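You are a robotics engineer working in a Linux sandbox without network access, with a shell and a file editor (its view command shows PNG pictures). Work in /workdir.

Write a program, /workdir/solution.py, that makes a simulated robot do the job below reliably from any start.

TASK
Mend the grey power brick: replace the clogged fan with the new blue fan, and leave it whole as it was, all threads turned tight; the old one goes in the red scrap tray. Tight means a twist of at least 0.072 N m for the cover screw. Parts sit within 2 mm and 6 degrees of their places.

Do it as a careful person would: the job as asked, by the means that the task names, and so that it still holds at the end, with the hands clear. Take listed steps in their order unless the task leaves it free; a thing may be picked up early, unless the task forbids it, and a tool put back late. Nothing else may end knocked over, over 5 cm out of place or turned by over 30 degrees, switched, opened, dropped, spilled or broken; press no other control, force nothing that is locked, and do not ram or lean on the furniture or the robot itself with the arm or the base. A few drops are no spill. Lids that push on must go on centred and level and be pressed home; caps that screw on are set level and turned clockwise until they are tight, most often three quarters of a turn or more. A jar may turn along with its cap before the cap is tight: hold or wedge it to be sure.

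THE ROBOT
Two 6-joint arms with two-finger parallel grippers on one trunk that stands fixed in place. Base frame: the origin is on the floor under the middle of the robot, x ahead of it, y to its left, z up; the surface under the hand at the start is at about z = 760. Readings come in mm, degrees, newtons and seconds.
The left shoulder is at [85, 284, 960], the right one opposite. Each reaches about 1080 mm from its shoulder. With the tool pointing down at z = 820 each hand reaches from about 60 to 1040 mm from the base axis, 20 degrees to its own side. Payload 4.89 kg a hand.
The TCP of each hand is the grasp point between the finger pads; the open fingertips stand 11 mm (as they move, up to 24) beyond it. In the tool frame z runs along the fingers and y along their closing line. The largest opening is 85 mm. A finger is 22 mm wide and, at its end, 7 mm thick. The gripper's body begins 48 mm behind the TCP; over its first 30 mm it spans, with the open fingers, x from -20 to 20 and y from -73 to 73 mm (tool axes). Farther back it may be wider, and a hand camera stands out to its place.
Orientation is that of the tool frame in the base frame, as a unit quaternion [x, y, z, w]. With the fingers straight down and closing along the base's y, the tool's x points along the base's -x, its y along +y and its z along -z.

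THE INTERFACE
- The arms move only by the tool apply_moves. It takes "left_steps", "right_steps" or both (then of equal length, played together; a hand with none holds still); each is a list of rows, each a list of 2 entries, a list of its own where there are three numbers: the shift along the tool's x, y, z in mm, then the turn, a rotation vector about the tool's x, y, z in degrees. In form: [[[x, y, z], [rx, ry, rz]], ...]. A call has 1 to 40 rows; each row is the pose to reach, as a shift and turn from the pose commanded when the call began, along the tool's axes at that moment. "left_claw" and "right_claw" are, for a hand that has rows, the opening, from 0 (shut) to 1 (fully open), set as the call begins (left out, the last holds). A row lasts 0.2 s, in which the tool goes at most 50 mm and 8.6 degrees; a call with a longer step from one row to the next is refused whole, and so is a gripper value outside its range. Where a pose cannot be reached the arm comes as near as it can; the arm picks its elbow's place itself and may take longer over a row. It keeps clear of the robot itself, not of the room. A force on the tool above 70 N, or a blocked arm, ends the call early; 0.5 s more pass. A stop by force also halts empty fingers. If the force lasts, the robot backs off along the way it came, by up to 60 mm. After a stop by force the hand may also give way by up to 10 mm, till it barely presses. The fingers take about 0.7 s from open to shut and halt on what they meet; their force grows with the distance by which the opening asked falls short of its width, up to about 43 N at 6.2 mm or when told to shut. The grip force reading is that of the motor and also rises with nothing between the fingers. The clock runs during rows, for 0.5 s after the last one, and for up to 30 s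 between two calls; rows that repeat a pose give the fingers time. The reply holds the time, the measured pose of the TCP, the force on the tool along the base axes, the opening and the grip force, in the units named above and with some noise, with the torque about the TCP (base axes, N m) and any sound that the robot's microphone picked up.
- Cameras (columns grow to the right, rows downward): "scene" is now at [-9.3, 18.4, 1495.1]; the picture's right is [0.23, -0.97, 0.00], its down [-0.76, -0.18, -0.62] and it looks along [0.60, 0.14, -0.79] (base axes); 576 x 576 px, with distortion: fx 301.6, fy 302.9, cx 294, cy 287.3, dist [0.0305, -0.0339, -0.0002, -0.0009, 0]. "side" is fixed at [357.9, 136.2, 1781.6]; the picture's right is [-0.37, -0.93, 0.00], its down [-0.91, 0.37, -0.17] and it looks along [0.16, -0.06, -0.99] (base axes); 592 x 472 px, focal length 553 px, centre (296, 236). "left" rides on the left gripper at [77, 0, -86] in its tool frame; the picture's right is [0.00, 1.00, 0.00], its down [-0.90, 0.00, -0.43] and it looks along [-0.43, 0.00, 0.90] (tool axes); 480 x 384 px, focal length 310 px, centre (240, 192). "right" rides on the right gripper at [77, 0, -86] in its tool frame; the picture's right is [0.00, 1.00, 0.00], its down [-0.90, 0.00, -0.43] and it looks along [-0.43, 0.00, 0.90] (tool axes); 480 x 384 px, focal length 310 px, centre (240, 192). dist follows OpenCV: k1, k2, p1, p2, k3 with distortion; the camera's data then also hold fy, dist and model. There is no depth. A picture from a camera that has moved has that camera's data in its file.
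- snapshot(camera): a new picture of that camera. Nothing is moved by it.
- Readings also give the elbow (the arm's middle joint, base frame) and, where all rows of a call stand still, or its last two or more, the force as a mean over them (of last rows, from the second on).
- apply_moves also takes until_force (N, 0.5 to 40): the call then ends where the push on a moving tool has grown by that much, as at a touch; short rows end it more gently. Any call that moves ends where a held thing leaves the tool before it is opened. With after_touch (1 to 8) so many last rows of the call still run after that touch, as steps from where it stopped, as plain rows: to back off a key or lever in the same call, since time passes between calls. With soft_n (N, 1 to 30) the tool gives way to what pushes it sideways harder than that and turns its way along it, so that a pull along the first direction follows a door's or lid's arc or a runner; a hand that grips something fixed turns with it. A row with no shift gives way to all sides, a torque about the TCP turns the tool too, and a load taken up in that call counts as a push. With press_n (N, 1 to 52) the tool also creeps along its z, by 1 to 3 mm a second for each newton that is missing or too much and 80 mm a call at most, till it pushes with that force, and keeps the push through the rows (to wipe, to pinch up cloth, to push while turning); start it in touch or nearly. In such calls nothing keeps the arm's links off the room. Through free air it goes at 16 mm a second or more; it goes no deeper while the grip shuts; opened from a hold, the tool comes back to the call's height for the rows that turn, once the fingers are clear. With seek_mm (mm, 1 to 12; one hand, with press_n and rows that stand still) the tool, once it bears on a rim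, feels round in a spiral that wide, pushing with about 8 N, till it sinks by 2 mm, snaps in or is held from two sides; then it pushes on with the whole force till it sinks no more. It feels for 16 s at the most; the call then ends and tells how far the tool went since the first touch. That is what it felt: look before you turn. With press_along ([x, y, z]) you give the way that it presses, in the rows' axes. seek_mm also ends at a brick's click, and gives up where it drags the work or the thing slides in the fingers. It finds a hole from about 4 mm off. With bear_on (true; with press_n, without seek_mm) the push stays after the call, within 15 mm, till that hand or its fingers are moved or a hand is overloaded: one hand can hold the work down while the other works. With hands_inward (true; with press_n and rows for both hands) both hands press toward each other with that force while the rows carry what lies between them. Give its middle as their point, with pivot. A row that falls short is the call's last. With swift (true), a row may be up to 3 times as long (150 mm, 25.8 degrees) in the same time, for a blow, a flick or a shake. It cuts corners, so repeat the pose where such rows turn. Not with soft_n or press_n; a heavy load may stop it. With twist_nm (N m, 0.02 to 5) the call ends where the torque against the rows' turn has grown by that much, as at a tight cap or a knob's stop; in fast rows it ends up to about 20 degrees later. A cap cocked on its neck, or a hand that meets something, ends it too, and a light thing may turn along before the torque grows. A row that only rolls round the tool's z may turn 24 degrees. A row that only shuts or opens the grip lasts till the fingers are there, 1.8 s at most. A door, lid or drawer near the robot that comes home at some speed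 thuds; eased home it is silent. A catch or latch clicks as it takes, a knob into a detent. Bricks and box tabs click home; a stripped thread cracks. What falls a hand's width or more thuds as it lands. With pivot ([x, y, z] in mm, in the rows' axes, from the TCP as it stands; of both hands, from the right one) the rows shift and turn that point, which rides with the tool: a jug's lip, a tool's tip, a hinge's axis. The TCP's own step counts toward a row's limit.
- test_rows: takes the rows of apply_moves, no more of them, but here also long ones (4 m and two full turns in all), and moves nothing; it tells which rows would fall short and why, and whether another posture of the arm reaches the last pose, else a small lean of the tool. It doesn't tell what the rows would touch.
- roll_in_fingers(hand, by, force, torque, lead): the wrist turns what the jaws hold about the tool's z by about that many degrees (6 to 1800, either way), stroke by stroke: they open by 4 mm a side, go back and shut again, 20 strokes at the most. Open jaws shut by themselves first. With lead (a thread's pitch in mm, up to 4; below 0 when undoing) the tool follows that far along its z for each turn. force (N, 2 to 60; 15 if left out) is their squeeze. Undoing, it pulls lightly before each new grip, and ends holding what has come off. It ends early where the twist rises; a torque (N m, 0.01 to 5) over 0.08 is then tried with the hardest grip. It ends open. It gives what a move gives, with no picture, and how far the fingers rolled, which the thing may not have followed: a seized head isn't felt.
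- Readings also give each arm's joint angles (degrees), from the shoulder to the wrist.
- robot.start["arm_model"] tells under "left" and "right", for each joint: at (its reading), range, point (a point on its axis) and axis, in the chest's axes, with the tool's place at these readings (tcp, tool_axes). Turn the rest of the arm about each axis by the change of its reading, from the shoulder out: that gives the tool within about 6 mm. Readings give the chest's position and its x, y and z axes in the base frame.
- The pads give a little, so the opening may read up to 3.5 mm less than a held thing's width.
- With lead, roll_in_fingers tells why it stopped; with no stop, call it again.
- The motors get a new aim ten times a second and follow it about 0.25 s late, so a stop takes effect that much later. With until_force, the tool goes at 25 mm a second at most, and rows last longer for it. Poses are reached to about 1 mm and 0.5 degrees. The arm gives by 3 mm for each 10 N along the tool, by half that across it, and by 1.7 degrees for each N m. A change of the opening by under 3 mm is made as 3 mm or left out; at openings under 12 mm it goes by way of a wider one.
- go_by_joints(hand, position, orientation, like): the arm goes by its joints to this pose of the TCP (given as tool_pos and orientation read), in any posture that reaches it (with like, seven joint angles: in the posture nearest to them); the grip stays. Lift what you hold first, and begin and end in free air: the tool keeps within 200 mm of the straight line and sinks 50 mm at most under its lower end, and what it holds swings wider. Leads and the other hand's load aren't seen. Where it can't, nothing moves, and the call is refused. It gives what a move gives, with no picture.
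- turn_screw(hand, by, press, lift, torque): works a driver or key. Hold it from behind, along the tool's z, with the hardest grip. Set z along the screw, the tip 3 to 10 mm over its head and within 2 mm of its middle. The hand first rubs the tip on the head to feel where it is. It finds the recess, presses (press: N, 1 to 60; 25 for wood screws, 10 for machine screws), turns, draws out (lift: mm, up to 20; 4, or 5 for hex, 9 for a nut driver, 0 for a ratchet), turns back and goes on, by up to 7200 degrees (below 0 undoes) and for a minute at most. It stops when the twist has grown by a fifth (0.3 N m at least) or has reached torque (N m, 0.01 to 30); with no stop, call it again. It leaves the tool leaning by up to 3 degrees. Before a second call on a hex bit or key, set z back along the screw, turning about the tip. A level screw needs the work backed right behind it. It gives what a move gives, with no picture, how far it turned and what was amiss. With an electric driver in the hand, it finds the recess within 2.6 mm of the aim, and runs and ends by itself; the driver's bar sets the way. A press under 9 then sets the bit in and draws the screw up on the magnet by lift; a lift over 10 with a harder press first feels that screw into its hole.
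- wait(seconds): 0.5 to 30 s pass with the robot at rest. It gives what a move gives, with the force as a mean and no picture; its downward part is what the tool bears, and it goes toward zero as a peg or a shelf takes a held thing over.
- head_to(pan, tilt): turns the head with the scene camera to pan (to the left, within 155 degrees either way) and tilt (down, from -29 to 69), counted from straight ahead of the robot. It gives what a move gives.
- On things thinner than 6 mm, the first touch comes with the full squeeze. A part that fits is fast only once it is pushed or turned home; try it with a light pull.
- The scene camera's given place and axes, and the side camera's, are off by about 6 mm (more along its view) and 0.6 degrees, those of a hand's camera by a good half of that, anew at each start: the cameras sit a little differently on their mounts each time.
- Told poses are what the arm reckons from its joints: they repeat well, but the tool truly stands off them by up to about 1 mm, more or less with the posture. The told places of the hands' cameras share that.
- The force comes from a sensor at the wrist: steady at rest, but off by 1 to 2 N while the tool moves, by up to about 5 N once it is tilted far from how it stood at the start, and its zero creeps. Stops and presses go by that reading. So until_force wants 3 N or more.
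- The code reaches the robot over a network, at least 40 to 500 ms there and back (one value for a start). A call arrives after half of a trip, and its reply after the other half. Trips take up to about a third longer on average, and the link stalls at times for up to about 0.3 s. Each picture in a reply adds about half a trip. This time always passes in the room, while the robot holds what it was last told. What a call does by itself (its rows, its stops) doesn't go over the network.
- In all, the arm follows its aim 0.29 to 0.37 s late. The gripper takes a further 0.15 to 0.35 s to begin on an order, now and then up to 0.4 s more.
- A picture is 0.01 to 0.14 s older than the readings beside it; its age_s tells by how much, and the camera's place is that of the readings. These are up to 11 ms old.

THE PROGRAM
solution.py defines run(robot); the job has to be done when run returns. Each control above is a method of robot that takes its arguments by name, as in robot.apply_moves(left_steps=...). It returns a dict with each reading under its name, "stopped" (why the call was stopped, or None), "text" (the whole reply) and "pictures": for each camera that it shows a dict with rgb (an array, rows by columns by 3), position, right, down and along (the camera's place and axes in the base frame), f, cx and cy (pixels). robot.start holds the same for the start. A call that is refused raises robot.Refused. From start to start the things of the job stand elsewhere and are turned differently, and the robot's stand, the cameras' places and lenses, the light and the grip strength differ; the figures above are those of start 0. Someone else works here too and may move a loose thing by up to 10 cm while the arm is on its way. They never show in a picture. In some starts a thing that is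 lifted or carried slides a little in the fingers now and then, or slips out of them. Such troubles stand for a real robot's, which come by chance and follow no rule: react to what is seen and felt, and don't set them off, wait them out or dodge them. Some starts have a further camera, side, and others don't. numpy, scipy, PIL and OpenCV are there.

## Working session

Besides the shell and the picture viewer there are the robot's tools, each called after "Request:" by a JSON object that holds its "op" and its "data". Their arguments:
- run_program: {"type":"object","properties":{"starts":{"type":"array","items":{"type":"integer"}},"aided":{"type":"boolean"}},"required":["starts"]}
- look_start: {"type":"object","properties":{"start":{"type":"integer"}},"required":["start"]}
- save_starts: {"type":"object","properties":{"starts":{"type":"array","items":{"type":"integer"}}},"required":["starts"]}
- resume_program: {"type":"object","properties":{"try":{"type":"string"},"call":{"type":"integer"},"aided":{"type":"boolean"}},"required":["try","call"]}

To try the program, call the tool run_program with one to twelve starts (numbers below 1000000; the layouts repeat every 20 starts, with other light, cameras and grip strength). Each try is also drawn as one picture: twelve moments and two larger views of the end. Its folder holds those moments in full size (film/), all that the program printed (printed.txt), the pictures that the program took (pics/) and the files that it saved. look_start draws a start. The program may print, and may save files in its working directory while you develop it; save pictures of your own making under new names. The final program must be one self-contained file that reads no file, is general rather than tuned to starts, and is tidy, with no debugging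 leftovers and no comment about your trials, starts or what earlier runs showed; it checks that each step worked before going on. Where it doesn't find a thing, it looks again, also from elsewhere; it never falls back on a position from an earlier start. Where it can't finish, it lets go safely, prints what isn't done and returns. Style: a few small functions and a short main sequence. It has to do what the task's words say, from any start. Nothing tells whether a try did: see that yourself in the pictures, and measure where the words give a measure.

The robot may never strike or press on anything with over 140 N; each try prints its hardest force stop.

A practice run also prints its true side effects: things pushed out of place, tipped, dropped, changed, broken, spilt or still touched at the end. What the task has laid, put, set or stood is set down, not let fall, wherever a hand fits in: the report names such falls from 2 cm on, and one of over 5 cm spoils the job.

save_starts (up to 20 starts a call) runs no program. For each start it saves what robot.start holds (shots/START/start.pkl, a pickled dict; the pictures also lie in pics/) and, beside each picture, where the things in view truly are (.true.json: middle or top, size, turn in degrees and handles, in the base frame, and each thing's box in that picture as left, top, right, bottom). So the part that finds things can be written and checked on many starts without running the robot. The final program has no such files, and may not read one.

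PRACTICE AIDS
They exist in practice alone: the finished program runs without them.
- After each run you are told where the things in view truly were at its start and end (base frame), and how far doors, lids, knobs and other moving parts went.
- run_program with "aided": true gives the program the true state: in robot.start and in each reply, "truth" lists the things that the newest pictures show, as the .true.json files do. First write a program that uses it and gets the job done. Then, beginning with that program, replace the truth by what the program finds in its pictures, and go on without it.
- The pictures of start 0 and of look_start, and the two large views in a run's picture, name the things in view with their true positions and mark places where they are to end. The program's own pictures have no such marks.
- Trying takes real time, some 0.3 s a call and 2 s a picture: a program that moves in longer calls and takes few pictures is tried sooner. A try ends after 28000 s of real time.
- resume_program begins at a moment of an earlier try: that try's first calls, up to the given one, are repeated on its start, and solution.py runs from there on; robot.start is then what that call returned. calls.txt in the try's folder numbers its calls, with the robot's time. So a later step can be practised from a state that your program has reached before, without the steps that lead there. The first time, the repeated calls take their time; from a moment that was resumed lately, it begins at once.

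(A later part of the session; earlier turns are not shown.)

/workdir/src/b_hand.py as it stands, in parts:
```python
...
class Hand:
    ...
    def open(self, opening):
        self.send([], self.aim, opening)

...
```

```bash
cd /workdir && cat src/b_hand.py src/z_dev.py; cat dev/exp11.py dev/lg.sh dev/fd.sh
```

```text
# ---------------------------------------------------------------- moving

UP = np.array([0.0, 0.0, 1.0])
DESK, HIGH = 760, 1050      # roughly the desk's height, and a height that clears what stands on it


class Trouble(Exception):
    """A step could not be done."""


class Slipped(Exception):
    """A part has left the fingers; the argument is where it was last."""


def pointing(yaw, pitch=0):
    """Fingers down, the hand's camera looking toward yaw; a negative pitch leans the tips that way."""
    return Rotation.from_euler("ZY", [yaw, 180 + pitch], degrees=True)


def finger_length(opening):
    """How far the fingertips stand beyond the TCP."""
    return np.sqrt(57.15 ** 2 - (opening / 2 - 5.5) ** 2) - 32.9


class Hand:
    """One arm with its gripper and camera."""

    def __init__(self, robot, side):
        self.robot, self.side, self.sign = robot, side, 1 if side == "left" else -1
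        self.base = np.add(robot.start["chest position"], robot.start["arm_model"][side]["point"][0])
        self.reply, self.heard = robot.start, ""
        self.aim, self.pitch = self.position, 0
        self.mount, self.other = np.zeros(6), None
        self.load, self.hold = None, None       # the model of the part held, and its pose in the hand
        self.tare = 0                           # the force that was read before it was taken

    def read(self, name):
        return self.reply[f"{self.side}_{name}"]

    @property
    def position(self):
        return np.array(self.read("tool_pos"), float)

    @property
    def axes(self):
        return Rotation.from_quat(self.read("orientation"))

    @property
    def force(self):
        return self.read("contact_force")[2]

    @property
    def yaw(self):
        """The heading, counted on through the wrist's whole range."""
        joints = self.read("joint angles")
        across = self.axes.apply([0, 1, 0])
        rough = self.sign * (joints[6] - joints[0])
        return rough + wrap(np.degrees(np.arctan2(-across[0], across[1])) - rough)

    def picture(self):
        if self.load:
            self.reply = self.robot.wait(seconds=0.5)
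        return remount(self.robot.snapshot(camera=self.side)["pictures"][self.side], self.mount)

    def ahead(self, position):
        """The heading with the wrist in the middle of its range."""
        x, y = position[:2] - self.base[:2]
        return np.degrees(np.arctan2(y, x) + self.sign * np.arcsin(134 / np.hypot(x, y)))

    def nearest(self, yaw, position, period=360):
        """Of the headings that equal yaw, the easiest for the wrist."""
        return self.ahead(position) + wrap(yaw - self.ahead(position), period)

    def strain(self, yaw, position):
        """How far this heading turns the wrist; it goes to 175."""
        return abs(wrap(yaw - self.ahead(position)))

    def spare(self, position, yaw=0, pitch=0):
        """How much farther from the shoulder, or nearer to it, the tool could go."""
        wrist = position - 242 * pointing(yaw, pitch).apply(UP)
        limit = np.hypot(np.sqrt(817 ** 2 - (wrist[..., 2] - self.base[2]) ** 2) + 100, 134)
        return np.minimum(limit - apart(wrist, self.base), apart(wrist, self.base) - 260)

    def within_reach(self, position):
        """The position, drawn toward the shoulder as far as need be."""
        out = (position - self.base) * [1, 1, 0] / apart(position, self.base)
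        return position + out * min(self.spare(position) - 10, 0) * np.sign(apart(position, self.base) - 500)

    def send(self, rows, goal, opening=None, **options):
        """Play rows that end at goal, after setting the opening; tells whether they were stopped."""
        if opening is not None:
            rows, options[f"{self.side}_claw"] = [np.zeros((2, 3)), *rows], opening / 85
        options[f"{self.side}_steps"] = np.array(rows, float).tolist()
        last = self.load and self.load_pose()
        self.reply = self.robot.apply_moves(**options)
        self.heard += str(self.reply.get("heard", ""))
        stopped = self.reply["stopped"] is not None
        adrift = stopped or "press_n" in options or np.linalg.norm(self.position - goal) > 3
        trust = 1 if adrift else min(0.3 + np.linalg.norm(goal - self.aim) / 300, 1)
        self.aim = goal + trust * (self.position - goal)
        if self.load and (self.read("opening") < self.load.size[1] - 8 or "left the tool" in self.reply["text"]):
            now, self.load = self.load_pose(), None
            raise Slipped(now + (last - now) * min(25 / (apart(last, now) + 1), 0.5))
        return stopped

    def move(self, goal, yaw=None, pitch=None, opening=None, pace=(100, 24), **options):
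        """Go straight to a pose, by so many mm and degrees a row; tells whether it was stopped."""
        first, start = self.yaw, self.axes
        turn = 0 if yaw is None else yaw - first
        self.pitch = self.pitch if pitch is None else pitch
        shift = start.inv().apply(goal - self.aim)
        lean = (pointing(first, self.pitch).inv() * start).as_rotvec(degrees=True)
        need = np.array([np.linalg.norm(shift), abs(turn) + np.linalg.norm(lean)])
        count = int(np.clip(np.ceil((need / pace).max()), 1, 38))
        rows = []
        for share in np.arange(1, count + 1) / count:
            lean_left = Rotation.from_rotvec((1 - share) * lean, degrees=True)
            target = pointing(first + share * turn, self.pitch) * lean_left
            rows.append((share * shift, (start.inv() * target).as_rotvec(degrees=True)))
        if (need / count > (48, 8.4)).any():
            rows, options["swift"] = rows + rows[-1:], True
        return self.send(rows, goal, opening, **options)

    def open(self, opening):
        self.send([], self.aim, opening)

    def roll(self, by, sink, pace, **options):
        """Shut the fingers and turn them clockwise; tells whether they were stopped."""
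        count = int(np.ceil(abs(by) / pace))
        rows = [np.array([sink * UP, by * UP]) * row / count for row in range(1, count + 1)]
        return self.send(rows, self.aim - sink * UP, 0, **options)

    def fly(self, goal, yaw, pitch=0, opening=None):
        """Go to a pose in free air, high over the desk if the hand is empty and the way is long."""
        if self.load is None and apart(goal, self.aim) > 200:
            if self.aim[2] < HIGH - 20:
                self.move(self.within_reach(np.array([*self.aim[:2], HIGH])))
            self.move(self.within_reach(np.array([*goal[:2], max(goal[2], HIGH)])), yaw, pitch)
        for _ in range(3):
            if self.move(goal, yaw, pitch, opening, (30, 12) if self.load else (100, 24)):
                break
            if np.linalg.norm(self.position - goal) < 4 and abs(self.yaw - yaw) < 3:
                return
        raise Trouble(f"the {self.side} arm is blocked")

    def give_way(self, target):
        """Draw the empty hand back to its own side of a place."""
        x, y = target[:2] - self.base[:2]
        aside = self.base + 340 * heading(np.degrees(np.arctan2(y, x)) + 75 * self.sign) + 140 * UP
        if self.load is None and apart(aside, self.aim) > 170:
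            self.fly(aside, self.ahead(aside))

    def travel(self, goal, yaw, pitch=0, opening=None):
        self.other.give_way(goal)
        self.fly(goal, yaw, pitch, opening)

    def feel_down(self, z, beyond=4):
        """Sink till the tool bears on something, but only so far beyond z; tells how far above z it is."""
        free, (x, y, _) = self.force, self.aim
        touched = self.aim[2] > z + 7 and self.move(np.array([x, y, z + 6]), pace=(5, 8), until_force=8)
        for _ in range(3):
            if touched and self.force > free - 1:
                break
            touched = self.move(np.array([x, y, z - beyond]), pace=(1, 8), until_force=4)
            if not touched:
                break
        return self.position[2] - z

    def wiggle(self, along, across):
        """Run one small loop under a light push, so that the load finds its way into a seat."""
        rows = [[(along * np.sin(a + 1.6), across * np.sin(a), 0), (0, 0, across * np.sin(2 * a))]
                for a in np.linspace(0, 2 * np.pi, 14)]
        self.send(rows + [np.zeros((2, 3))] * 2, self.aim, press_n=3.5)

    def line_up(self, seen, goal, points):
        """Nudge the load, just seen at a pose, till these points of it lie where the goal has them."""
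        offset, tilt = self.axes.inv().apply(seen[:3] - self.position), self.axes.inv() * attitude(seen)
        for limit in np.linspace(0.3, 0.7, 16):
            now = self.axes * tilt
            off = place(goal, points) - self.position - self.axes.apply(offset) - now.apply(points)
            if np.linalg.norm(off * [1, 1, 0.3], axis=1).max() < limit:
                break
            step = 0.7 * np.array([off.mean(0), (attitude(goal) * now.inv()).as_rotvec(degrees=True)])
            self.send([self.axes.inv().apply(step)], self.position + step[0])

    def grip(self, model, pose, yaw, spot=None, pitch=0):
        """Take a part across its width; tells whether the fingers have it."""
        width = model.size[1]
        spot = pose[:3] + (finger_length(width) - model.depth) * UP if spot is None else spot
        self.travel(spot - 55 * pointing(yaw, pitch).apply(UP), yaw, pitch, width + 14)
        self.tare = self.force
        if not self.move(spot, yaw, pace=(5, 8), until_force=8):
            self.open(0)
            if -4.5 < self.read("opening") - width < 2:
                self.note_load(model, pose)
                return True
        self.release(width + 14)
        return False

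    def release(self, opening, back=55):
        """Open the fingers and draw them back."""
        self.load = None
        self.move(self.aim - back * pointing(self.yaw, self.pitch).apply(UP), opening=opening, pace=(25, 8))

    def note_load(self, model, pose):
        self.load = model
        self.hold = level(local(level(self.position, self.yaw), pose[:3]), pose[3] - self.yaw)

    def load_pose(self):
        return level(place(level(self.position, self.yaw), self.hold[:3]), self.yaw + self.hold[3])

    def raise_load(self, top, pace=10):
        """Lift the load till its top is at this height; tells whether it got there."""
        return not self.move(np.array([*self.aim[:2], top - self.hold[2]]), pace=(pace, 8))

    def carry(self, goal):
        """Bring the load over a pose; gives the height of the TCP that would set it there."""
        yaw = self.ahead(goal) + np.clip(wrap(goal[3] - self.hold[3] - self.ahead(goal)), -170, 170)
        x, y, z = place(level(goal[:3], yaw), -self.hold[:3])
        self.travel(np.array([x, y, self.aim[2]]), yaw, self.pitch)
        return z


# ---- DEV ----
import os as _os, time as _time, pickle as _pickle, traceback as _tb
np.set_printoptions(precision=2, suppress=True, linewidth=200)
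_S = {'t': 0, 'n': 0, 'truth': {}, 'T0': _time.time()}
def _log(*a):
    with open('log.txt', 'a') as f: print(f"{_S['t']:6.1f} #{_S['n']:<4d}", *a, file=f)
class _Robot:
    def __init__(s, r): s.r, s.start, s.Refused = r, r.start, r.Refused
    def __getattr__(s, name):
        def call(**kw):
            r = getattr(s.r, name)(**kw); _S['n'] += 1
            _S['t'] = r.get('time_s', _S['t'])
            if r.get('truth'): _S['truth'] = r['truth']
            if name == 'snapshot': _log('    pic', kw['camera'], sorted(_os.listdir('pics'))[-1] if _os.path.isdir('pics') else '')
            if name == 'apply_moves':
                d = 'left' if 'left_steps' in kw else 'right'
                _log('    mv', d[0], len(kw[d + '_steps']), {k: round(v, 3) for k, v in kw.items() if 'steps' not in k} or '', r[d + '_tool_pos'], 'j7', r[d + '_joint angles'][6], 'F', r[d + '_contact_force'], 'Tz', r[d + '_torque'][2], 'op', r[d + '_opening'], 'gf', r[d + '_grasp_force'], r.get('heard', ''), (r['stopped'] or '')[:110])
            return r
        return call
def _f(v):
    if isinstance(v, Model): return v.name
    if isinstance(v, Hand): return v.side
    if isinstance(v, (Job, dict, Screw)) or callable(v): return ''
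    if isinstance(v, (tuple, list)): return '(' + ' '.join(filter(None, map(_f, v))) + ')'
    if isinstance(v, float): return f'{v:.2f}'
    return str(v)
def _wrap(fn, pre=''):
    def w(*a, **k):
        if _S.get('quiet'): return fn(*a, **k)
        _S['quiet'] = fn.__name__ in ('match_askew', 'calibrate')
        try: r = fn(*a, **k); _S['quiet'] = False
        except Exception as e:
            _log(pre + fn.__name__, _f(a), 'RAISED', repr(e)); raise
        _log(pre + fn.__name__, _f(a), k or '', '->', _f(r)); return r
    w.__name__ = fn.__name__
    return w
for _n in ('match', 'refine', 'calibrate', 'read_way_round', 'learn_mount'): globals()[_n] = _wrap(globals()[_n], '  ')
for _n in ('locate', 'search', 'free_spot', 'pick_up', 'take_out', 'rescue', 'drag_clear', 'push_flat', 'match_askew', 'put_aside', 'put_in_tray', 'measure_load', 'put_on_seat', 'fan_sits', 'cover_sits', 'lower_cover', 'work_in', 'press_hood', 'shift_brick', 'comes_up', 'stands_twist', 'undo_screw', 'tighten_screw'):
    if _n in globals(): globals()[_n] = _wrap(globals()[_n])
Screw.comes_up = _wrap(Screw.comes_up)
for _n in ('carry', 'grip', 'feel_down', 'wiggle'): setattr(Hand, _n, _wrap(getattr(Hand, _n)))
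def _truth():
    return ' | '.join(f"{t['name'][-9:]} {t['centre']} {t['yaw']} {t['tilt']}" for t in _S['truth'] if 'yaw' in t and 'centre' in t and any(k in t['name'] for k in ('cover', 'brick', 'fan', 'hood', 'duct', 'tray')))
def _screw(hand):
    T = _S['truth']; b = [t for t in T if t['name'] == 'grey power brick']; sc = [t for t in T if t['name'] == 'cover screw']
    if not b or not sc: return None
    t = min(sc, key=lambda t: apart(np.array(t['centre']), hand.position)); return wrap(t['yaw'] - b[0]['yaw']), b[0]['yaw']
_stroke = Screw.stroke
def _stroke2(self, by, *a, **k):
    hand = self.hand
    if not hasattr(self, 'catch'): self.catch = _screw(hand)
    r = _stroke(self, by, *a, **k); n = _screw(hand)
    if n and self.catch: _log('SCREW' if self.way > 0 else 'UNDO', by, k, r, 'turned', round(165 - hand.read('joint angles')[6] * hand.sign), 'past', wrap(self.catch[0] - n[0]), 'brick', n[1], 'Tz', hand.read('torque')[2], 'gf', hand.read('grasp_force'), 'z', round(hand.position[2] - self.spot[2], 1), hand.reply.get('heard', ''))
    return r
Screw.stroke = _stroke2
def _save(job, name):
    d = {k: v for k, v in job.__dict__.items() if k not in ('robot', 'hands', 'worker', 'map')}
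    d['_worker'] = job.worker and job.worker.side; d['_mounts'] = [h.mount for h in job.hands]
    d['_map'] = job.map and job.map.__dict__; d['_start'] = {k: v for k, v in job.robot.start.items() if k != 'truth'}
    _pickle.dump(d, open(f'state_{name}.pkl', 'wb'))
    if job.map: cv2.imwrite(f'map_{name}.png', np.uint8(job.map.bare[::-1]) * 255)
EXP = None
def run(robot):
    if EXP: exec(open(EXP).read(), globals())
    robot = _Robot(robot); steps = list(STEPS)
    if RESUME:
        import glob as _g
        now = robot.wait(seconds=0.5); c = []
        for f in _g.glob('/workdir/runs/' + RESUME[0] + '/log.txt'):
            c += [(abs(now['time_s'] - 0.8 - float(l.split()[0])), f) for l in open(f) if '===== ' + RESUME[1] in l]
        print('resume', min(c)); d = _pickle.load(open(min(c)[1][:-7] + f'state_{RESUME[1]}.pkl', 'rb')); robot.start = d.pop('_start')
    job = Job(robot)
    if RESUME:
        for h, m in zip(job.hands, d.pop('_mounts')): h.mount, h.reply = m, now; h.aim = h.position
        job.worker = job.hands[d.pop('_worker') == 'right']; job.map = DeskMap([], np.zeros(3)); job.map.__dict__ = d.pop('_map'); job.__dict__.update(d)
        steps = steps[[s.__name__ for s in steps].index(RESUME[1]):]
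    try:
        for step in steps:
            if step.__name__ == UNTIL: break
            _save(job, step.__name__); _log('=====', step.__name__, f"real {_time.time() - _S['T0']:.0f}", _truth())
            step(job)
        print('done', _S['t'], f"real {_time.time() - _S['T0']:.0f}")
    except Exception as e:
        print('FAILED in', step.__name__, _S['t'], repr(e)[:200]); _log(_tb.format_exc())
    clear_hands(job); _log('===== end', _truth())
ARMED = set(); _send = Hand.send; _transfer = transfer
def _send2(self, rows, goal, opening=None, **options):
    rng = _S.setdefault('rng', np.random.default_rng(int(abs(self.position[0] * 10))))
    if self.load and self.load.name in ARMED and opening is None and not (set(options) - {'swift'}) and len(rows) > 2 and rng.random() < 0.5:
        k = rng.integers(1, len(rows) + 1); z = [[[0, 0, 0], [0, 0, 0]]]; model = self.load
        self.reply = self.robot.apply_moves(**{f'{self.side}_steps': np.array(rows[:k], float).tolist()}, **options)
        pose = self.load_pose(); job = _S['job']
        self.reply = self.robot.apply_moves(**{f'{self.side}_steps': z * 3, f'{self.side}_claw': (model.size[1] + 6) / 85})
        self.aim = self.position; ARMED.clear()
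        _log('FORCED', model.name, 'at', local(job.brick, pose[:3]).round(), round(wrap(pose[3] - job.brick[3])))
        _send(self, [np.zeros((2, 3))], self.aim, 0)
        _log('FORCED still held'); return self.move(goal, pace=(2, 8))
    return _send(self, rows, goal, opening, **options)
Hand.send = _send2
def transfer(job, model, target=None):
    _S['job'] = job; ARMED.clear(); ARMED.add(model.name); t = _S['t']
    _transfer(job, model, target); ARMED.clear()
    _log('TRANSFERRED', model.name, round(_S['t'] - t))
#!/bin/bash
# lg.sh run_start t0 t1 [all]
awk -v a=$2 -v b=$3 '$1+0>=a && $1+0<=b' /workdir/runs/$1/log.txt | { if [ -z "$4" ]; then grep -vE '    mv|    pic|  match|  refine|UNDO|SCREW'; else grep -vE '  match'; fi; } | sed -E "s/ +/ /g; s/ 0\. 0\. \]/]/g; s/ -?0\. -?0\. \]/]/g; s/stopped in row/STOP/; s/\((left|right) hand\): the//; s/'//g; s/(left|right)_claw/claw/" | cut -c1-${W:-170}
#!/bin/bash
# forced-drop summary: fd.sh RUN
cd /workdir; for d in runs/$1_*; do echo "== ${d#*start}: $(grep -E 'FORCED|TRANSFERRED' $d/log.txt | sed -E 's/ +/ /g; s/#[0-9]+ //; s/\.[0-9] FORCED/ F/; s/^ ?[0-9.]+ TRANSFERRED [a-z ]+/ok/; s/\.//g' | tr '\n' ';') $(tail -1 $d/printed.txt | cut -c1-80)"; done
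```

```bash
cd /workdir && dev/fd.sh 068; W=190 dev/lg.sh 068_start16 675 2000 | head -80
```

```text
== 0: ok23; 337 F fan hood at [36 -0 50] 0; 339 F still held;ok56; 380 F clogged fan at [35 -0 46] 0; 382 F still held;ok38; 419 F new fan at [105 18 57] 114;ok83; 493 F fan hood at [-169 -9 37] 0;ok59; 555 F cover at [-42 -76 69] 0;ok66; done 604.5 real 813
== 11: ok24; 342 F fan hood at [36 0 62] 0;ok104; 438 F clogged fan at [147 7 58] -41;ok86; 524 F new fan at [87 5 58] 21; FAILED in fit_new_fan 835.1 Trouble('the new fan could not be put in place')
== 13: ok23; 328 F fan hood at [37 0 50] 0; 330 F still held;ok53; 378 F clogged fan at [36 -0 51] 0;ok126; 509 F new fan at [126 -40 58] -58;ok118; 606 F fan hood at [-169 -6 36] 0;ok76;ok29; done 697.2 real 872
== 14:  293 F cover at [ 0 0 65] 0;ok115;ok48; 463 F clogged fan at [36 -0 58] 0;ok64;ok33; 552 F fan hood at [126 110 37] 0;ok60; 620 F cover at [-0 -0 69] 0;ok158; done 756.0 real 1074
== 16:  312 F cover at [-107 -23 69] -40;ok63; 401 F fan hood at [ 177 -103 65] 0;ok93; 476 F clogged fan at [221 -74 57] -60;ok69; 539 F new fan at [171 -31 39] -142;ok78; 612 F fan hood at [182 63 28] -1;ok75; 691 F cover at [-79 -17 69] -30; FAILED in close_up 993.0 Trouble('the cover is not to be seen')
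== 18: ok23;ok47; 366 F clogged fan at [204 65 59] -79;ok87; 469 F new fan at [172 27 58] -44;ok96; 540 F fan hood at [127 118 47] 0;ok74; 614 F cover at [ -30 -105 40] 0;ok62; done 662.5 real 810
== 2: ok24; 354 F fan hood at [36 -0 45] 0; 356 F still held;ok54; 410 F clogged fan at [ 55 -122 58] 0;ok99; 504 F new fan at [ 54 -18 58] 6;ok109; 603 F fan hood at [-301 9 27] 0;ok72; 680 F cover at [-60 1 69] 20; FAILED in close_up 834.1 Trouble('the cover could not be put in place')
== 4: ok25; 338 F fan hood at [37 0 58] 0;ok101; 438 F clogged fan at [35 0 55] 0;ok128; 569 F new fan at [177 16 39] 131;ok97; 648 F fan hood at [-187 -25 46] 0;ok71;ok26; done 729.9 real 880
== 6: ok26; 424 F fan hood at [36 -1 49] 0; 426 F still held;ok63; 474 F clogged fan at [36 -0 51] 0;ok80; 560 F new fan at [90 -3 60] -17; FAILED in fit_new_fan 829.1 Trouble('the new fan could not be put in place')
== 8:  312 F cover at [-69 -84 69] 0;ok57; 384 F fan hood at [36 -0 65] 0;ok103; 477 F clogged fan at [36 -0 52] 0;ok69; 544 F new fan at [166 23 58] 45;ok80; 618 F fan hood at [ 61 111 56] 0;ok61; 683 F cover at [-18 -21 69] 0; FAILED in close_up 944.9 Trouble('the power brick is not to be seen')
 676.8 #328 locate (left cover [819.97 264.09 780.82 179.59]) -> [820.3 263.86 780.82 179.38]
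 676.8 #329 read_way_round (cover [820.3 263.86 780.82 179.38]) -> [820.3 263.86 780.82 179.38]
 685.2 #332 grip (left cover [820.3 263.86 780.82 179.38] -0.62) -> True
 687.1 #333 pick_up (cover left [770.07 108.44 807.82 239.52]) -> left
 688.2 #335 measure_load (left) -> [819.78 263.81 829.17 179.44 0.2 0.04]
 691.9 #337 FORCED cover at [-79. -17. 69.] -30
 693.7 #338 carry (left [770.36 108.9 807.82 239.52]) RAISED Slipped(array([795.37, 185.7 , 828.32, 209.33, 0. , 0. ]))
 693.7 #338 put_on_seat (left) RAISED Slipped(array([795.37, 185.7 , 828.32, 209.33, 0. , 0. ]))
 705.9 #343 feel_down (left 821.84) {beyond: 0} -> -0.14
 711.0 #345 push_flat (left cover [787.53 199.54 790.84 207.11 0.13 33.25]) -> None
 711.0 #345 rescue (cover) -> None
 722.7 #350 feel_down (left 821.60) {beyond: 0} -> -0.10
 727.8 #352 push_flat (left cover [762.87 241.55 790.59 207.55 0.2 33.26]) -> None
 727.8 #352 rescue (cover) -> None
 739.0 #357 feel_down (left 821.57) {beyond: 0} -> 0.03
 744.1 #359 push_flat (left cover [739.63 284.23 790.48 207.73 0.18 33.43]) -> None
 744.1 #359 rescue (cover) -> None
 753.6 #365 rescue (cover) -> None
 765.9 #373 locate (left open case [770.36 108.9 789.52 239.52]) -> [737.7 222.98 789.52 268.67]
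 773.0 #379 locate (left cover [739.63 284.23 780.82 207.73]) -> None
 779.9 #383 locate (left cover [809.28 109.93 780.82 57.86]) {unsure: True} -> None
 794.6 #391 locate (right cover [ 641.92 -304.13 780.82 -41.79]) {unsure: True} -> None
 819.0 #405 locate (right cover [881.1 -1.08 780.82 -2.5]) {unsure: True} -> None
 847.1 #417 locate (left cover [815.88 -58.9 780.82 87.57]) {unsure: True} -> None
 866.9 #426 locate (right cover [ 641.92 -304.13 780.82 -41.79]) {unsure: True} -> None
 874.0 #430 locate (right cover [ 601.53 -354.41 780.82 -41.79]) {unsure: True} -> None
 899.6 #445 locate (right cover [ 576.74 -382.5 780.82 -41.79]) {unsure: True} -> None
 906.9 #449 locate (right cover [ 621.95 -331.91 780.82 -41.79]) {unsure: True} -> None
 923.1 #458 locate (right cover [874.92 -11.26 780.82 -2.5]) {unsure: True} -> None
 935.5 #463 locate (right cover [823.95 -63.81 780.82 83.57]) {unsure: True} -> None
 964.1 #478 locate (right cover [ 637.81 -302.59 780.82 -40.]) {unsure: True} -> None
 971.9 #482 locate (right cover [ 598.78 -354.42 780.82 -40.]) {unsure: True} -> None
 985.8 #489 locate (right cover [ 637.81 -302.59 780.82 -40.]) {unsure: True} -> None
 993.0 #493 locate (right cover [ 598.78 -354.42 780.82 -40.]) {unsure: True} -> None
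 993.0 #493 search (cover) RAISED Trouble(the cover is not to be seen)
 993.0 #493 pick_up (cover left [770.36 108.9 807.82 239.52]) RAISED Trouble(the cover is not to be seen)
 993.0 #493 Traceback (most recent call last):
 996.9 #495 ===== end wer brick [737.0, 223.0, 777.0] -91.0 0 | blue fan [736.0, 188.0, 795.0] -91.0 0 | ick cover [628.0, 580.0, 14.0] -81.0 180 | air hood [736.0, 195.0, 799.0] -91.0 0 | o
```

View /workdir/runs/068_start16/film.png

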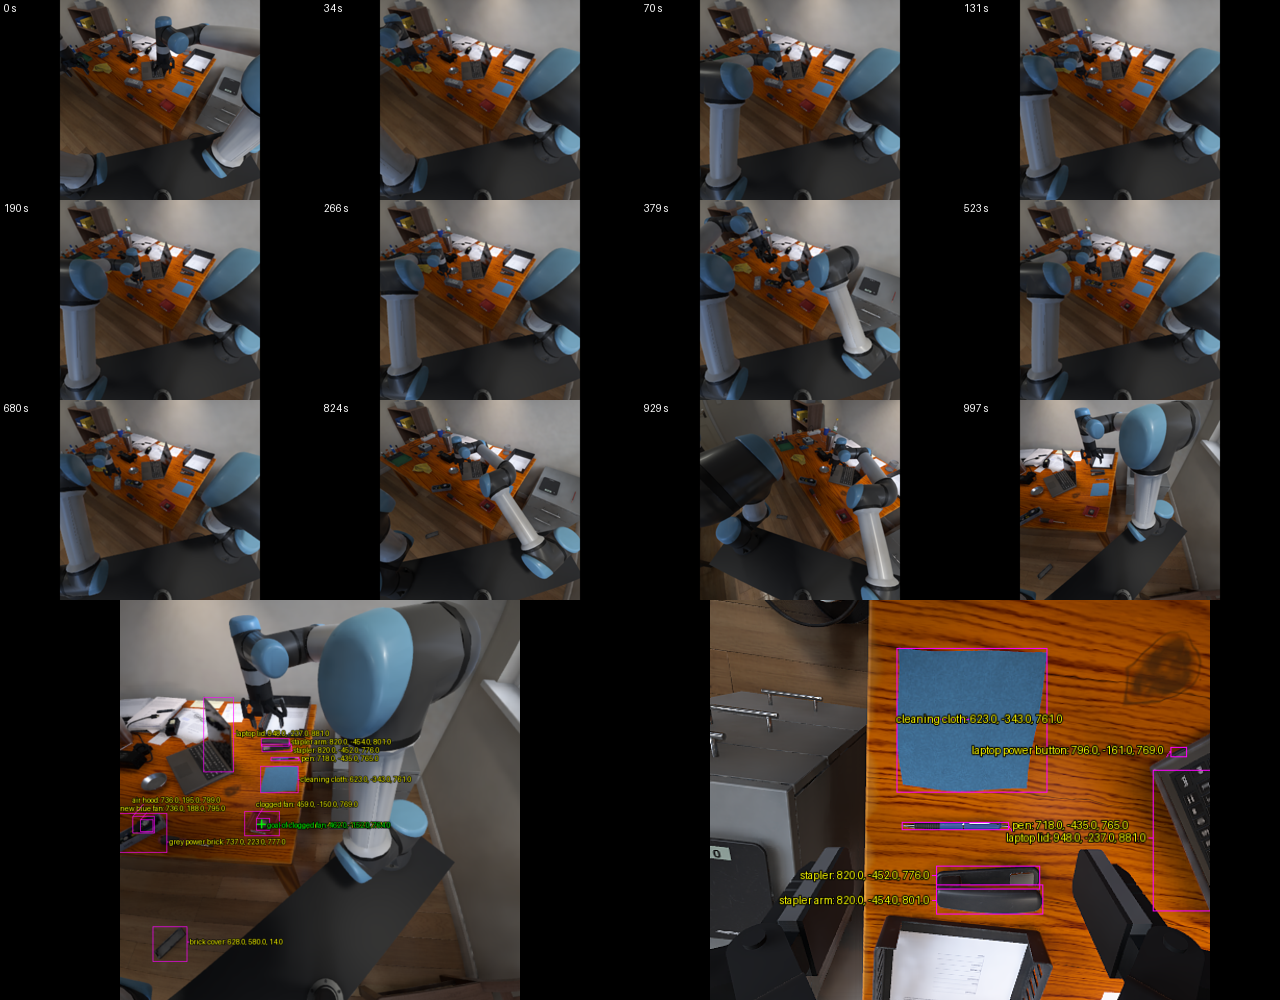

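```bash
cd /workdir && grep -E ' pic ' runs/068_start16/log.txt | awk '$1>690 && $1<760'; for s in "2 675" "8 678" "6 555" "11 520"; do set -- $s; echo "=== $1"; W=170 dev/lg.sh 068_start$1 $2 2000 | grep -vE 'feel_down|locate|read_way' | head -34; done
```

```text
 696.8 #340      pic left 389_left.png
 713.3 #347      pic left 396_left.png
 729.9 #354      pic left 404_left.png
 746.1 #361      pic left 411_left.png
 750.0 #363      pic left 413_left.png
 753.6 #365      pic left 415_left.png
=== 2
 675.5 #359 pick_up (cover left [851.34 97.01 807.02 -92.49]) -> left
 676.6 #361 measure_load (left) -> [862.65 273.7 827.67 -32.82 -0.08 -0.07]
 680.1 #363 FORCED cover at [-60. 1. 69.] 20
 682.3 #364 carry (left [850.54 95.12 807.02 -92.95]) RAISED Slipped(array([854.24, 155.2 , 827.97, -73.05, 0. , 0. ]))
 682.3 #364 put_on_seat (left) RAISED Slipped(array([854.24, 155.2 , 827.97, -73.05, 0. , 0. ]))
 696.7 #370 grip (left cover [836.03 164.25 804.65 -74.67 -16.32 11.04] -74.67) -> False
 711.6 #375 drag_clear (left cover [836.03 164.25 804.65 -74.67 -16.32 11.04]) -> None
 711.6 #375 rescue (cover) -> None
 734.3 #386 push_flat (left cover [802.58 199.31 802.04 -94.74 -0.12 47.06]) -> None
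 734.3 #386 rescue (cover) -> None
 750.5 #393 push_flat (left cover [804.65 172.74 792.4 -94.67 0.19 42.9 ]) -> None
 750.5 #393 rescue (cover) -> None
 752.7 #395 rescue (cover) -> None
 765.4 #403 grip (left cover [768.64 172.63 780.02 -87.34] -87.34) -> False
 765.4 #403 pick_up (cover left [850.54 95.12 807.02 -92.95]) -> None
 779.6 #410 drag_clear (left cover [770.57 172.53 780.02 -86.52]) -> None
 779.6 #410 rescue (cover) -> None
 791.2 #418 grip (left cover [762.78 182.51 780.02 -86.19] -86.19) -> False
 791.2 #418 pick_up (cover left [851.61 96.86 807.02 -93.25]) -> None
 793.5 #420 rescue (cover) -> None
 807.0 #428 grip (left cover [767.45 183.07 780.02 -84.74] -84.74) -> False
 807.0 #428 pick_up (cover left [851.16 96.68 807.02 -93.25]) -> None
 822.2 #435 drag_clear (left cover [767.84 182.77 780.02 -84.72]) -> None
 822.2 #435 rescue (cover) -> None
 834.1 #443 grip (left cover [766.47 186.22 780.02 -84.6] -84.60) -> False
 834.1 #443 pick_up (cover left [851.4 97.27 807.02 -93.24]) -> None
 834.1 #443 Traceback (most recent call last):
 837.2 #445 ===== end wer brick [852.0, 97.0, 777.0] -93.0 0 | blue fan [849.0, 63.0, 795.0] -93.0 0 | ick cover [768.0, 186.0, 770.0] -84.0 0 | air hood [850.0, 70.0, 79
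=== 8
 678.2 #334 pick_up (cover left [695.52 203.19 807.12 205.58]) -> left
 679.3 #336 measure_load (left) -> [728.64 336.96 828.09 205.55 -0.02 -0.19]
 683.0 #338 FORCED cover at [-18. -21. 69.] 0
 685.0 #339 carry (left [696.67 202.64 807.12 205.62]) RAISED Slipped(array([703.74, 229.71, 827.99, 205.56, 0. , 0. ]))
 685.0 #339 put_on_seat (left) RAISED Slipped(array([703.74, 229.71, 827.99, 205.56, 0. , 0. ]))
 944.9 #473 search (power brick) RAISED Trouble(the power brick is not to be seen)
 944.9 #473 undo_screw ((76 20) (5)) RAISED Trouble(the power brick is not to be seen)
 944.9 #473 rescue (cover) RAISED Trouble(the power brick is not to be seen)
 944.9 #473 Traceback (most recent call last):
 948.8 #475 ===== end wer brick [697.0, 202.0, 777.0] -154.0 0 | blue fan [666.0, 187.0, 795.0] -154.0 0 | ick cover [683.0, 272.0, 787.0] -148.0 157 | air hood [672.0, 1
=== 6
 555.7 #231 measure_load (left) -> [561.8 24.71 818.14 148.31 0.16 -0.29]
 560.7 #233 FORCED new fan at [90. -3. 60.] -17
 563.0 #234 carry (left [741.27 191.25 799.82 225.41]) RAISED Slipped(array([700.49, 154.69, 819.44, 208.59, 0. , 0. ]))
 563.0 #234 put_on_seat (left) RAISED Slipped(array([700.49, 154.69, 819.44, 208.59, 0. , 0. ]))
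 576.7 #239 grip (left new fan [649.71 146.4 782.51 186.53 2.44 11.44] 6.53) -> False
 587.3 #243 drag_clear (left new fan [649.71 146.4 782.51 186.53 2.44 11.44]) -> None
 587.3 #243 rescue (new fan) -> None
 600.2 #248 grip (left new fan [649.24 143.89 774.87 185.87 -4.06 14.52] 5.87) -> False
 616.3 #253 drag_clear (left new fan [649.24 143.89 774.87 185.87 -4.06 14.52]) -> None
 616.3 #253 rescue (new fan) -> None
 632.3 #259 grip (left new fan [724.85 85.24 782.7 184.93 -4.18 10.92] 4.93) -> False
 642.8 #263 drag_clear (left new fan [724.85 85.24 782.7 184.93 -4.18 10.92]) -> None
 642.8 #263 rescue (new fan) -> None
 661.5 #271 grip (left new fan [724.96 92.35 777.72 184.89 1.16 -2.24] 4.89) -> False
 671.6 #275 drag_clear (left new fan [724.96 92.35 777.72 184.89 1.16 -2.24]) -> None
 671.6 #275 rescue (new fan) -> None
 684.5 #280 grip (left new fan [723.43 117.59 776.11 185.37 1.22 -0. ] 5.37) -> False
 694.9 #284 drag_clear (left new fan [723.43 117.59 776.11 185.37 1.22 -0. ]) -> None
 694.9 #284 rescue (new fan) -> None
 707.0 #289 grip (left new fan [723.54 117.9 776.22 185.07 0.17 1.28] 5.07) -> False
 717.6 #293 drag_clear (left new fan [723.54 117.9 776.22 185.07 0.17 1.28]) -> None
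 717.6 #293 rescue (new fan) -> None
 729.7 #298 grip (left new fan [723.17 117.79 776.54 185.26 0.35 -0.57] 5.26) -> False
 739.8 #302 drag_clear (left new fan [723.17 117.79 776.54 185.26 0.35 -0.57]) -> None
 739.8 #302 rescue (new fan) -> None
 752.0 #307 grip (left new fan [723.28 117.87 776.35 185.27 0.63 -1.05] 5.27) -> False
 762.0 #311 drag_clear (left new fan [723.28 117.87 776.35 185.27 0.63 -1.05]) -> None
 762.0 #311 rescue (new fan) -> None
 774.1 #316 grip (left new fan [723.16 117.57 776.49 185.17 0.47 -0.86] 5.17) -> False
 784.8 #320 drag_clear (left new fan [723.16 117.57 776.49 185.17 0.47 -0.86]) -> None
 784.8 #320 rescue (new fan) -> None
 797.0 #325 grip (left new fan [723.37 117.64 776.45 185.16 0.72 -2.07] 5.16) -> False
 807.1 #329 drag_clear (left new fan [723.37 117.64 776.45 185.16 0.72 -2.07]) -> None
 807.1 #329 rescue (new fan) -> None
=== 11
 520.7 #246 measure_load (left) -> [642.71 -71.52 817.69 279.92 -0.29 0.04]
 524.2 #248 FORCED new fan at [87. 5. 58.] 21
 526.1 #249 carry (left [760.37 29.53 800.42 215.45]) RAISED Slipped(array([721.02, -4.53, 818.39, 236.89, 0. , 0. ]))
 526.1 #249 put_on_seat (left) RAISED Slipped(array([721.02, -4.53, 818.39, 236.89, 0. , 0. ]))
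 537.5 #255 rescue (new fan) -> None
 637.5 #320 search (new fan) -> (left [ 522.33 -163.8 770.42 11.53])
 646.8 #326 drag_clear (left new fan [ 522.33 -163.8 770.42 11.53]) -> None
 646.8 #326 pick_up (new fan left [760.37 29.53 800.42 215.45]) -> None
 668.5 #340 drag_clear (left new fan [ 522.44 -163.78 770.42 11.53]) -> None
 668.5 #340 pick_up (new fan left [760.03 29.56 800.42 215.42]) -> None
 690.5 #354 drag_clear (left new fan [ 522.52 -164.5 770.42 11.44]) -> None
 690.5 #354 pick_up (new fan left [760.15 29.53 800.42 215.45]) -> None
 711.4 #368 drag_clear (left new fan [ 522.53 -164.18 770.42 11.5]) -> None
 711.4 #368 pick_up (new fan left [760.43 29.64 800.42 215.44]) -> None
 732.9 #382 drag_clear (left new fan [ 522.41 -164.07 770.42 11.4]) -> None
 732.9 #382 pick_up (new fan left [760.03 29.66 800.42 215.43]) -> None
 753.0 #396 drag_clear (left new fan [ 522.13 -164.17 770.42 11.47]) -> None
 753.0 #396 pick_up (new fan left [760.13 29.49 800.42 215.45]) -> None
 773.6 #410 drag_clear (left new fan [ 523.5 -164.5 770.42 11.48]) -> None
 773.6 #410 pick_up (new fan left [760.2 29.66 800.42 215.44]) -> None
 794.2 #424 drag_clear (left new fan [ 522.86 -164.93 770.42 11.56]) -> None
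 794.2 #424 pick_up (new fan left [760.23 29.54 800.42 215.44]) -> None
 815.0 #438 drag_clear (left new fan [ 523.18 -165.22 770.42 11.48]) -> None
 815.0 #438 pick_up (new fan left [760.03 29.52 800.42 215.43]) -> None
 835.1 #452 drag_clear (left new fan [ 522.7 -164.92 770.42 11.5]) -> None
 835.1 #452 pick_up (new fan left [760.01 29.72 800.42 215.45]) -> None
 835.1 #452 Traceback (most recent call last):
 838.3 #454 ===== end wer brick [788.0, 50.0, 777.0] -145.0 0 | blue fan [707.0, -20.0, 780.0] -152.0 90 | ick cover [787.0, 175.0, 770.0] -145.0 0 | ogged fan [522.0, -1
```

```bash
cd /workdir && python - <<'E'
import re
from PIL import Image, ImageDraw
def pics(run,t0,t1,n):
    L=[l.split() for l in open(f'runs/{run}/log.txt') if ' pic ' in l]
    L=[(float(l[0]),l[-1]) for l in L if t0<=float(l[0])<=t1]
    return [(run,)+x for x in L[:n]]
P=pics('068_start16',690,750,4)+pics('068_start2',680,760,4)+pics('068_start8',684,720,2)+pics('068_start6',561,625,4)+pics('068_start11',525,540,2)
W,H=400,320
im=Image.new('RGB',(W*4,H*4))
for i,(r,t,f) in enumerate(P):
    try: p=Image.open(f'runs/{r}/pics/{f}').resize((W,H))
    except Exception as e: print(e); continue
    ImageDraw.Draw(p).text((4,4),f'{r} {t}',fill=(255,255,0)); im.paste(p,(i%4*W,i//4*H))
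im.save('dev/m.png')
E
```

```text
(no output)
```

View /workdir/dev/m.png

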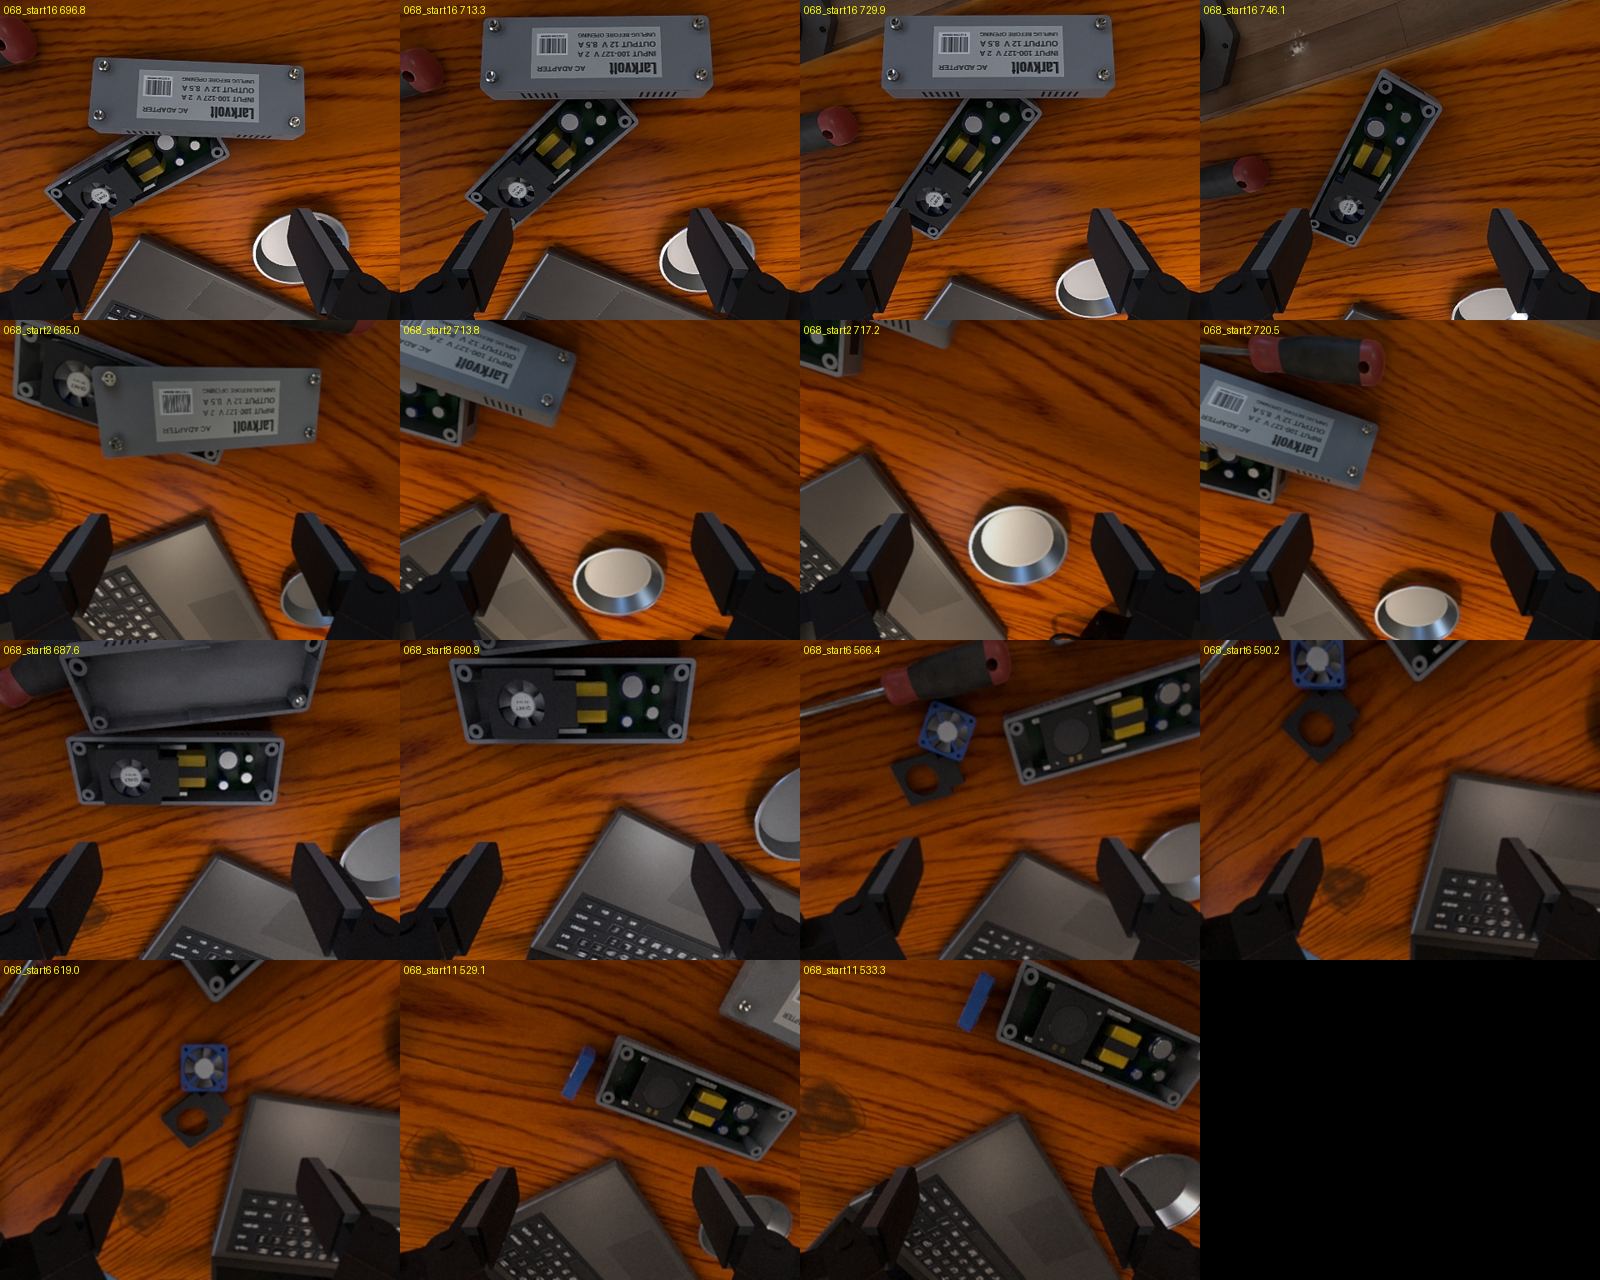

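```bash
cd /workdir && W=200 dev/lg.sh 068_start0 400 480 | grep -vE 'feel_down' | head -40; tail -1 runs/068_start0/log.txt | cut -c1-400; tail -1 runs/068_start6/log.txt | cut -c1-400
```

```text
 404.8 #195 locate (left new fan [675.4 104.14 769.92 18.]) {unsure: True} -> [680.62 105.31 769.92 23.02]
 404.8 #195 search (new fan) -> (left [680.62 105.31 769.92 23.02])
 404.8 #196 read_way_round (new fan [680.62 105.31 769.92 23.02]) -> [680.62 105.31 769.92 23.02]
 412.8 #199 grip (left new fan [680.62 105.31 769.92 23.02] 23.02) -> True
 414.6 #200 pick_up (new fan left [733.75 188.98 799.92 223.05]) -> left
 415.7 #202 measure_load (left) -> [680.83 104.83 817.66 22.86 -0.49 0.35]
 419.2 #204 FORCED new fan at [105. 18. 57.] 114
 421.1 #205 carry (left [733.71 188.81 799.92 223.13]) RAISED Slipped(array([695.59, 128.27, 817.16, -22.47, 0. , 0. ]))
 421.1 #205 put_on_seat (left) RAISED Slipped(array([695.59, 128.27, 817.16, -22.47, 0. , 0. ]))
 424.1 #207 rescue (new fan) -> None
 427.6 #209 locate (left open case [759.62 213.08 789.62 223.13]) -> [759.76 213.26 789.62 223.17]
 429.9 #211 locate (left new fan [697.95 114.35 769.92 -57.8]) -> [698.28 114.47 769.92 -57.94]
 429.9 #212 read_way_round (new fan [698.28 114.47 769.92 -57.94]) -> [698.28 114.47 769.92 122.06]
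 438.8 #215 grip (left new fan [698.28 114.47 769.92 122.06] -147.94) -> True
 440.5 #216 pick_up (new fan left [733.71 188.81 799.92 223.13]) -> left
 440.5 #216 put_on_seat (left) -> False
 440.5 #216 free_spot (new fan (left left)) -> [654.58 103.34 769.92 223.17]
 443.3 #217 carry (left [654.58 103.34 769.92 223.17]) -> 784.10
 450.4 #220 put_aside (left left) -> None
 452.6 #222 locate (left open case [759.76 213.26 789.62 223.17]) -> [759.84 213.21 789.62 223.15]
 454.7 #224 locate (left new fan [655.38 102.88 769.92 222.87]) -> [654.88 102.71 769.92 222.88]
 454.7 #225 read_way_round (new fan [654.88 102.71 769.92 222.88]) -> [654.88 102.71 769.92 222.88]
 462.6 #228 grip (left new fan [654.88 102.71 769.92 222.88] 42.88) -> True
 464.3 #229 pick_up (new fan left [733.87 188.97 799.92 223.17]) -> left
 465.4 #231 measure_load (left) -> [654.53 102.48 817.75 222.5 0.22 0.13]
 467.2 #232 carry (left [733.94 188.94 799.92 223.15]) -> 813.27
 468.3 #234 measure_load (left) -> [733.87 189.21 818.24 223.45 0.56 0.28]
 469.6 #235 carry (left [733.94 188.94 799.92 223.15]) -> 813.17
 473.4 #237 work_in (left 813.17) -> True
 479.0 #242 locate (left open case [759.84 213.21 789.62 223.15]) -> [759.76 213.11 789.62 223.15]
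 479.0 #242 fan_sits () -> True
 479.0 #242 put_on_seat (left) -> True
 479.0 #242 TRANSFERRED new fan 83
 479.0 #242 ===== close_up real 684 wer brick [760.0, 214.0, 777.0] -137.0 0 | blue fan [734.0, 190.0, 795.0] 43.0 180 | ick cover [731.0, 327.0, 770.0] -137.0 0 | ver screw [800.0, 365.0, 773.0] 66.0
 607.7 #327  ===== end wer brick [761.0, 214.0, 777.0] -137.0 0 |  blue fan [735.0, 190.0, 795.0] 44.0 180 | ick cover [761.0, 214.0, 797.0] -137.0 0 | ver screw [802.0, 281.0, 802.0] 80.0 0 | ver screw [830.0, 251.0, 802.0] 54.0 0 | ver screw [692.0, 176.0, 802.0] 45.0 0 | ver screw [719.0, 147.0, 802.0] 44.0 0 | ase cover [1147.0, 241.0, 800.0] -138.0 0
 832.9 #340  ===== end wer brick [766.0, 216.0, 777.0] -135.0 0 |  blue fan [723.0, 116.0, 765.0] 5.0 180 | ick cover [734.0, 321.0, 770.0] -135.0 0 | air hood [725.0, 32.0, 765.0] -136.0 0 | ver screw [667.0, 281.0, 773.0] -90.0 0 | ver screw [695.0, 254.0, 773.0] 18.0 0 | crap tray [444.0, -111.0, 771.0] -101.0 0
```

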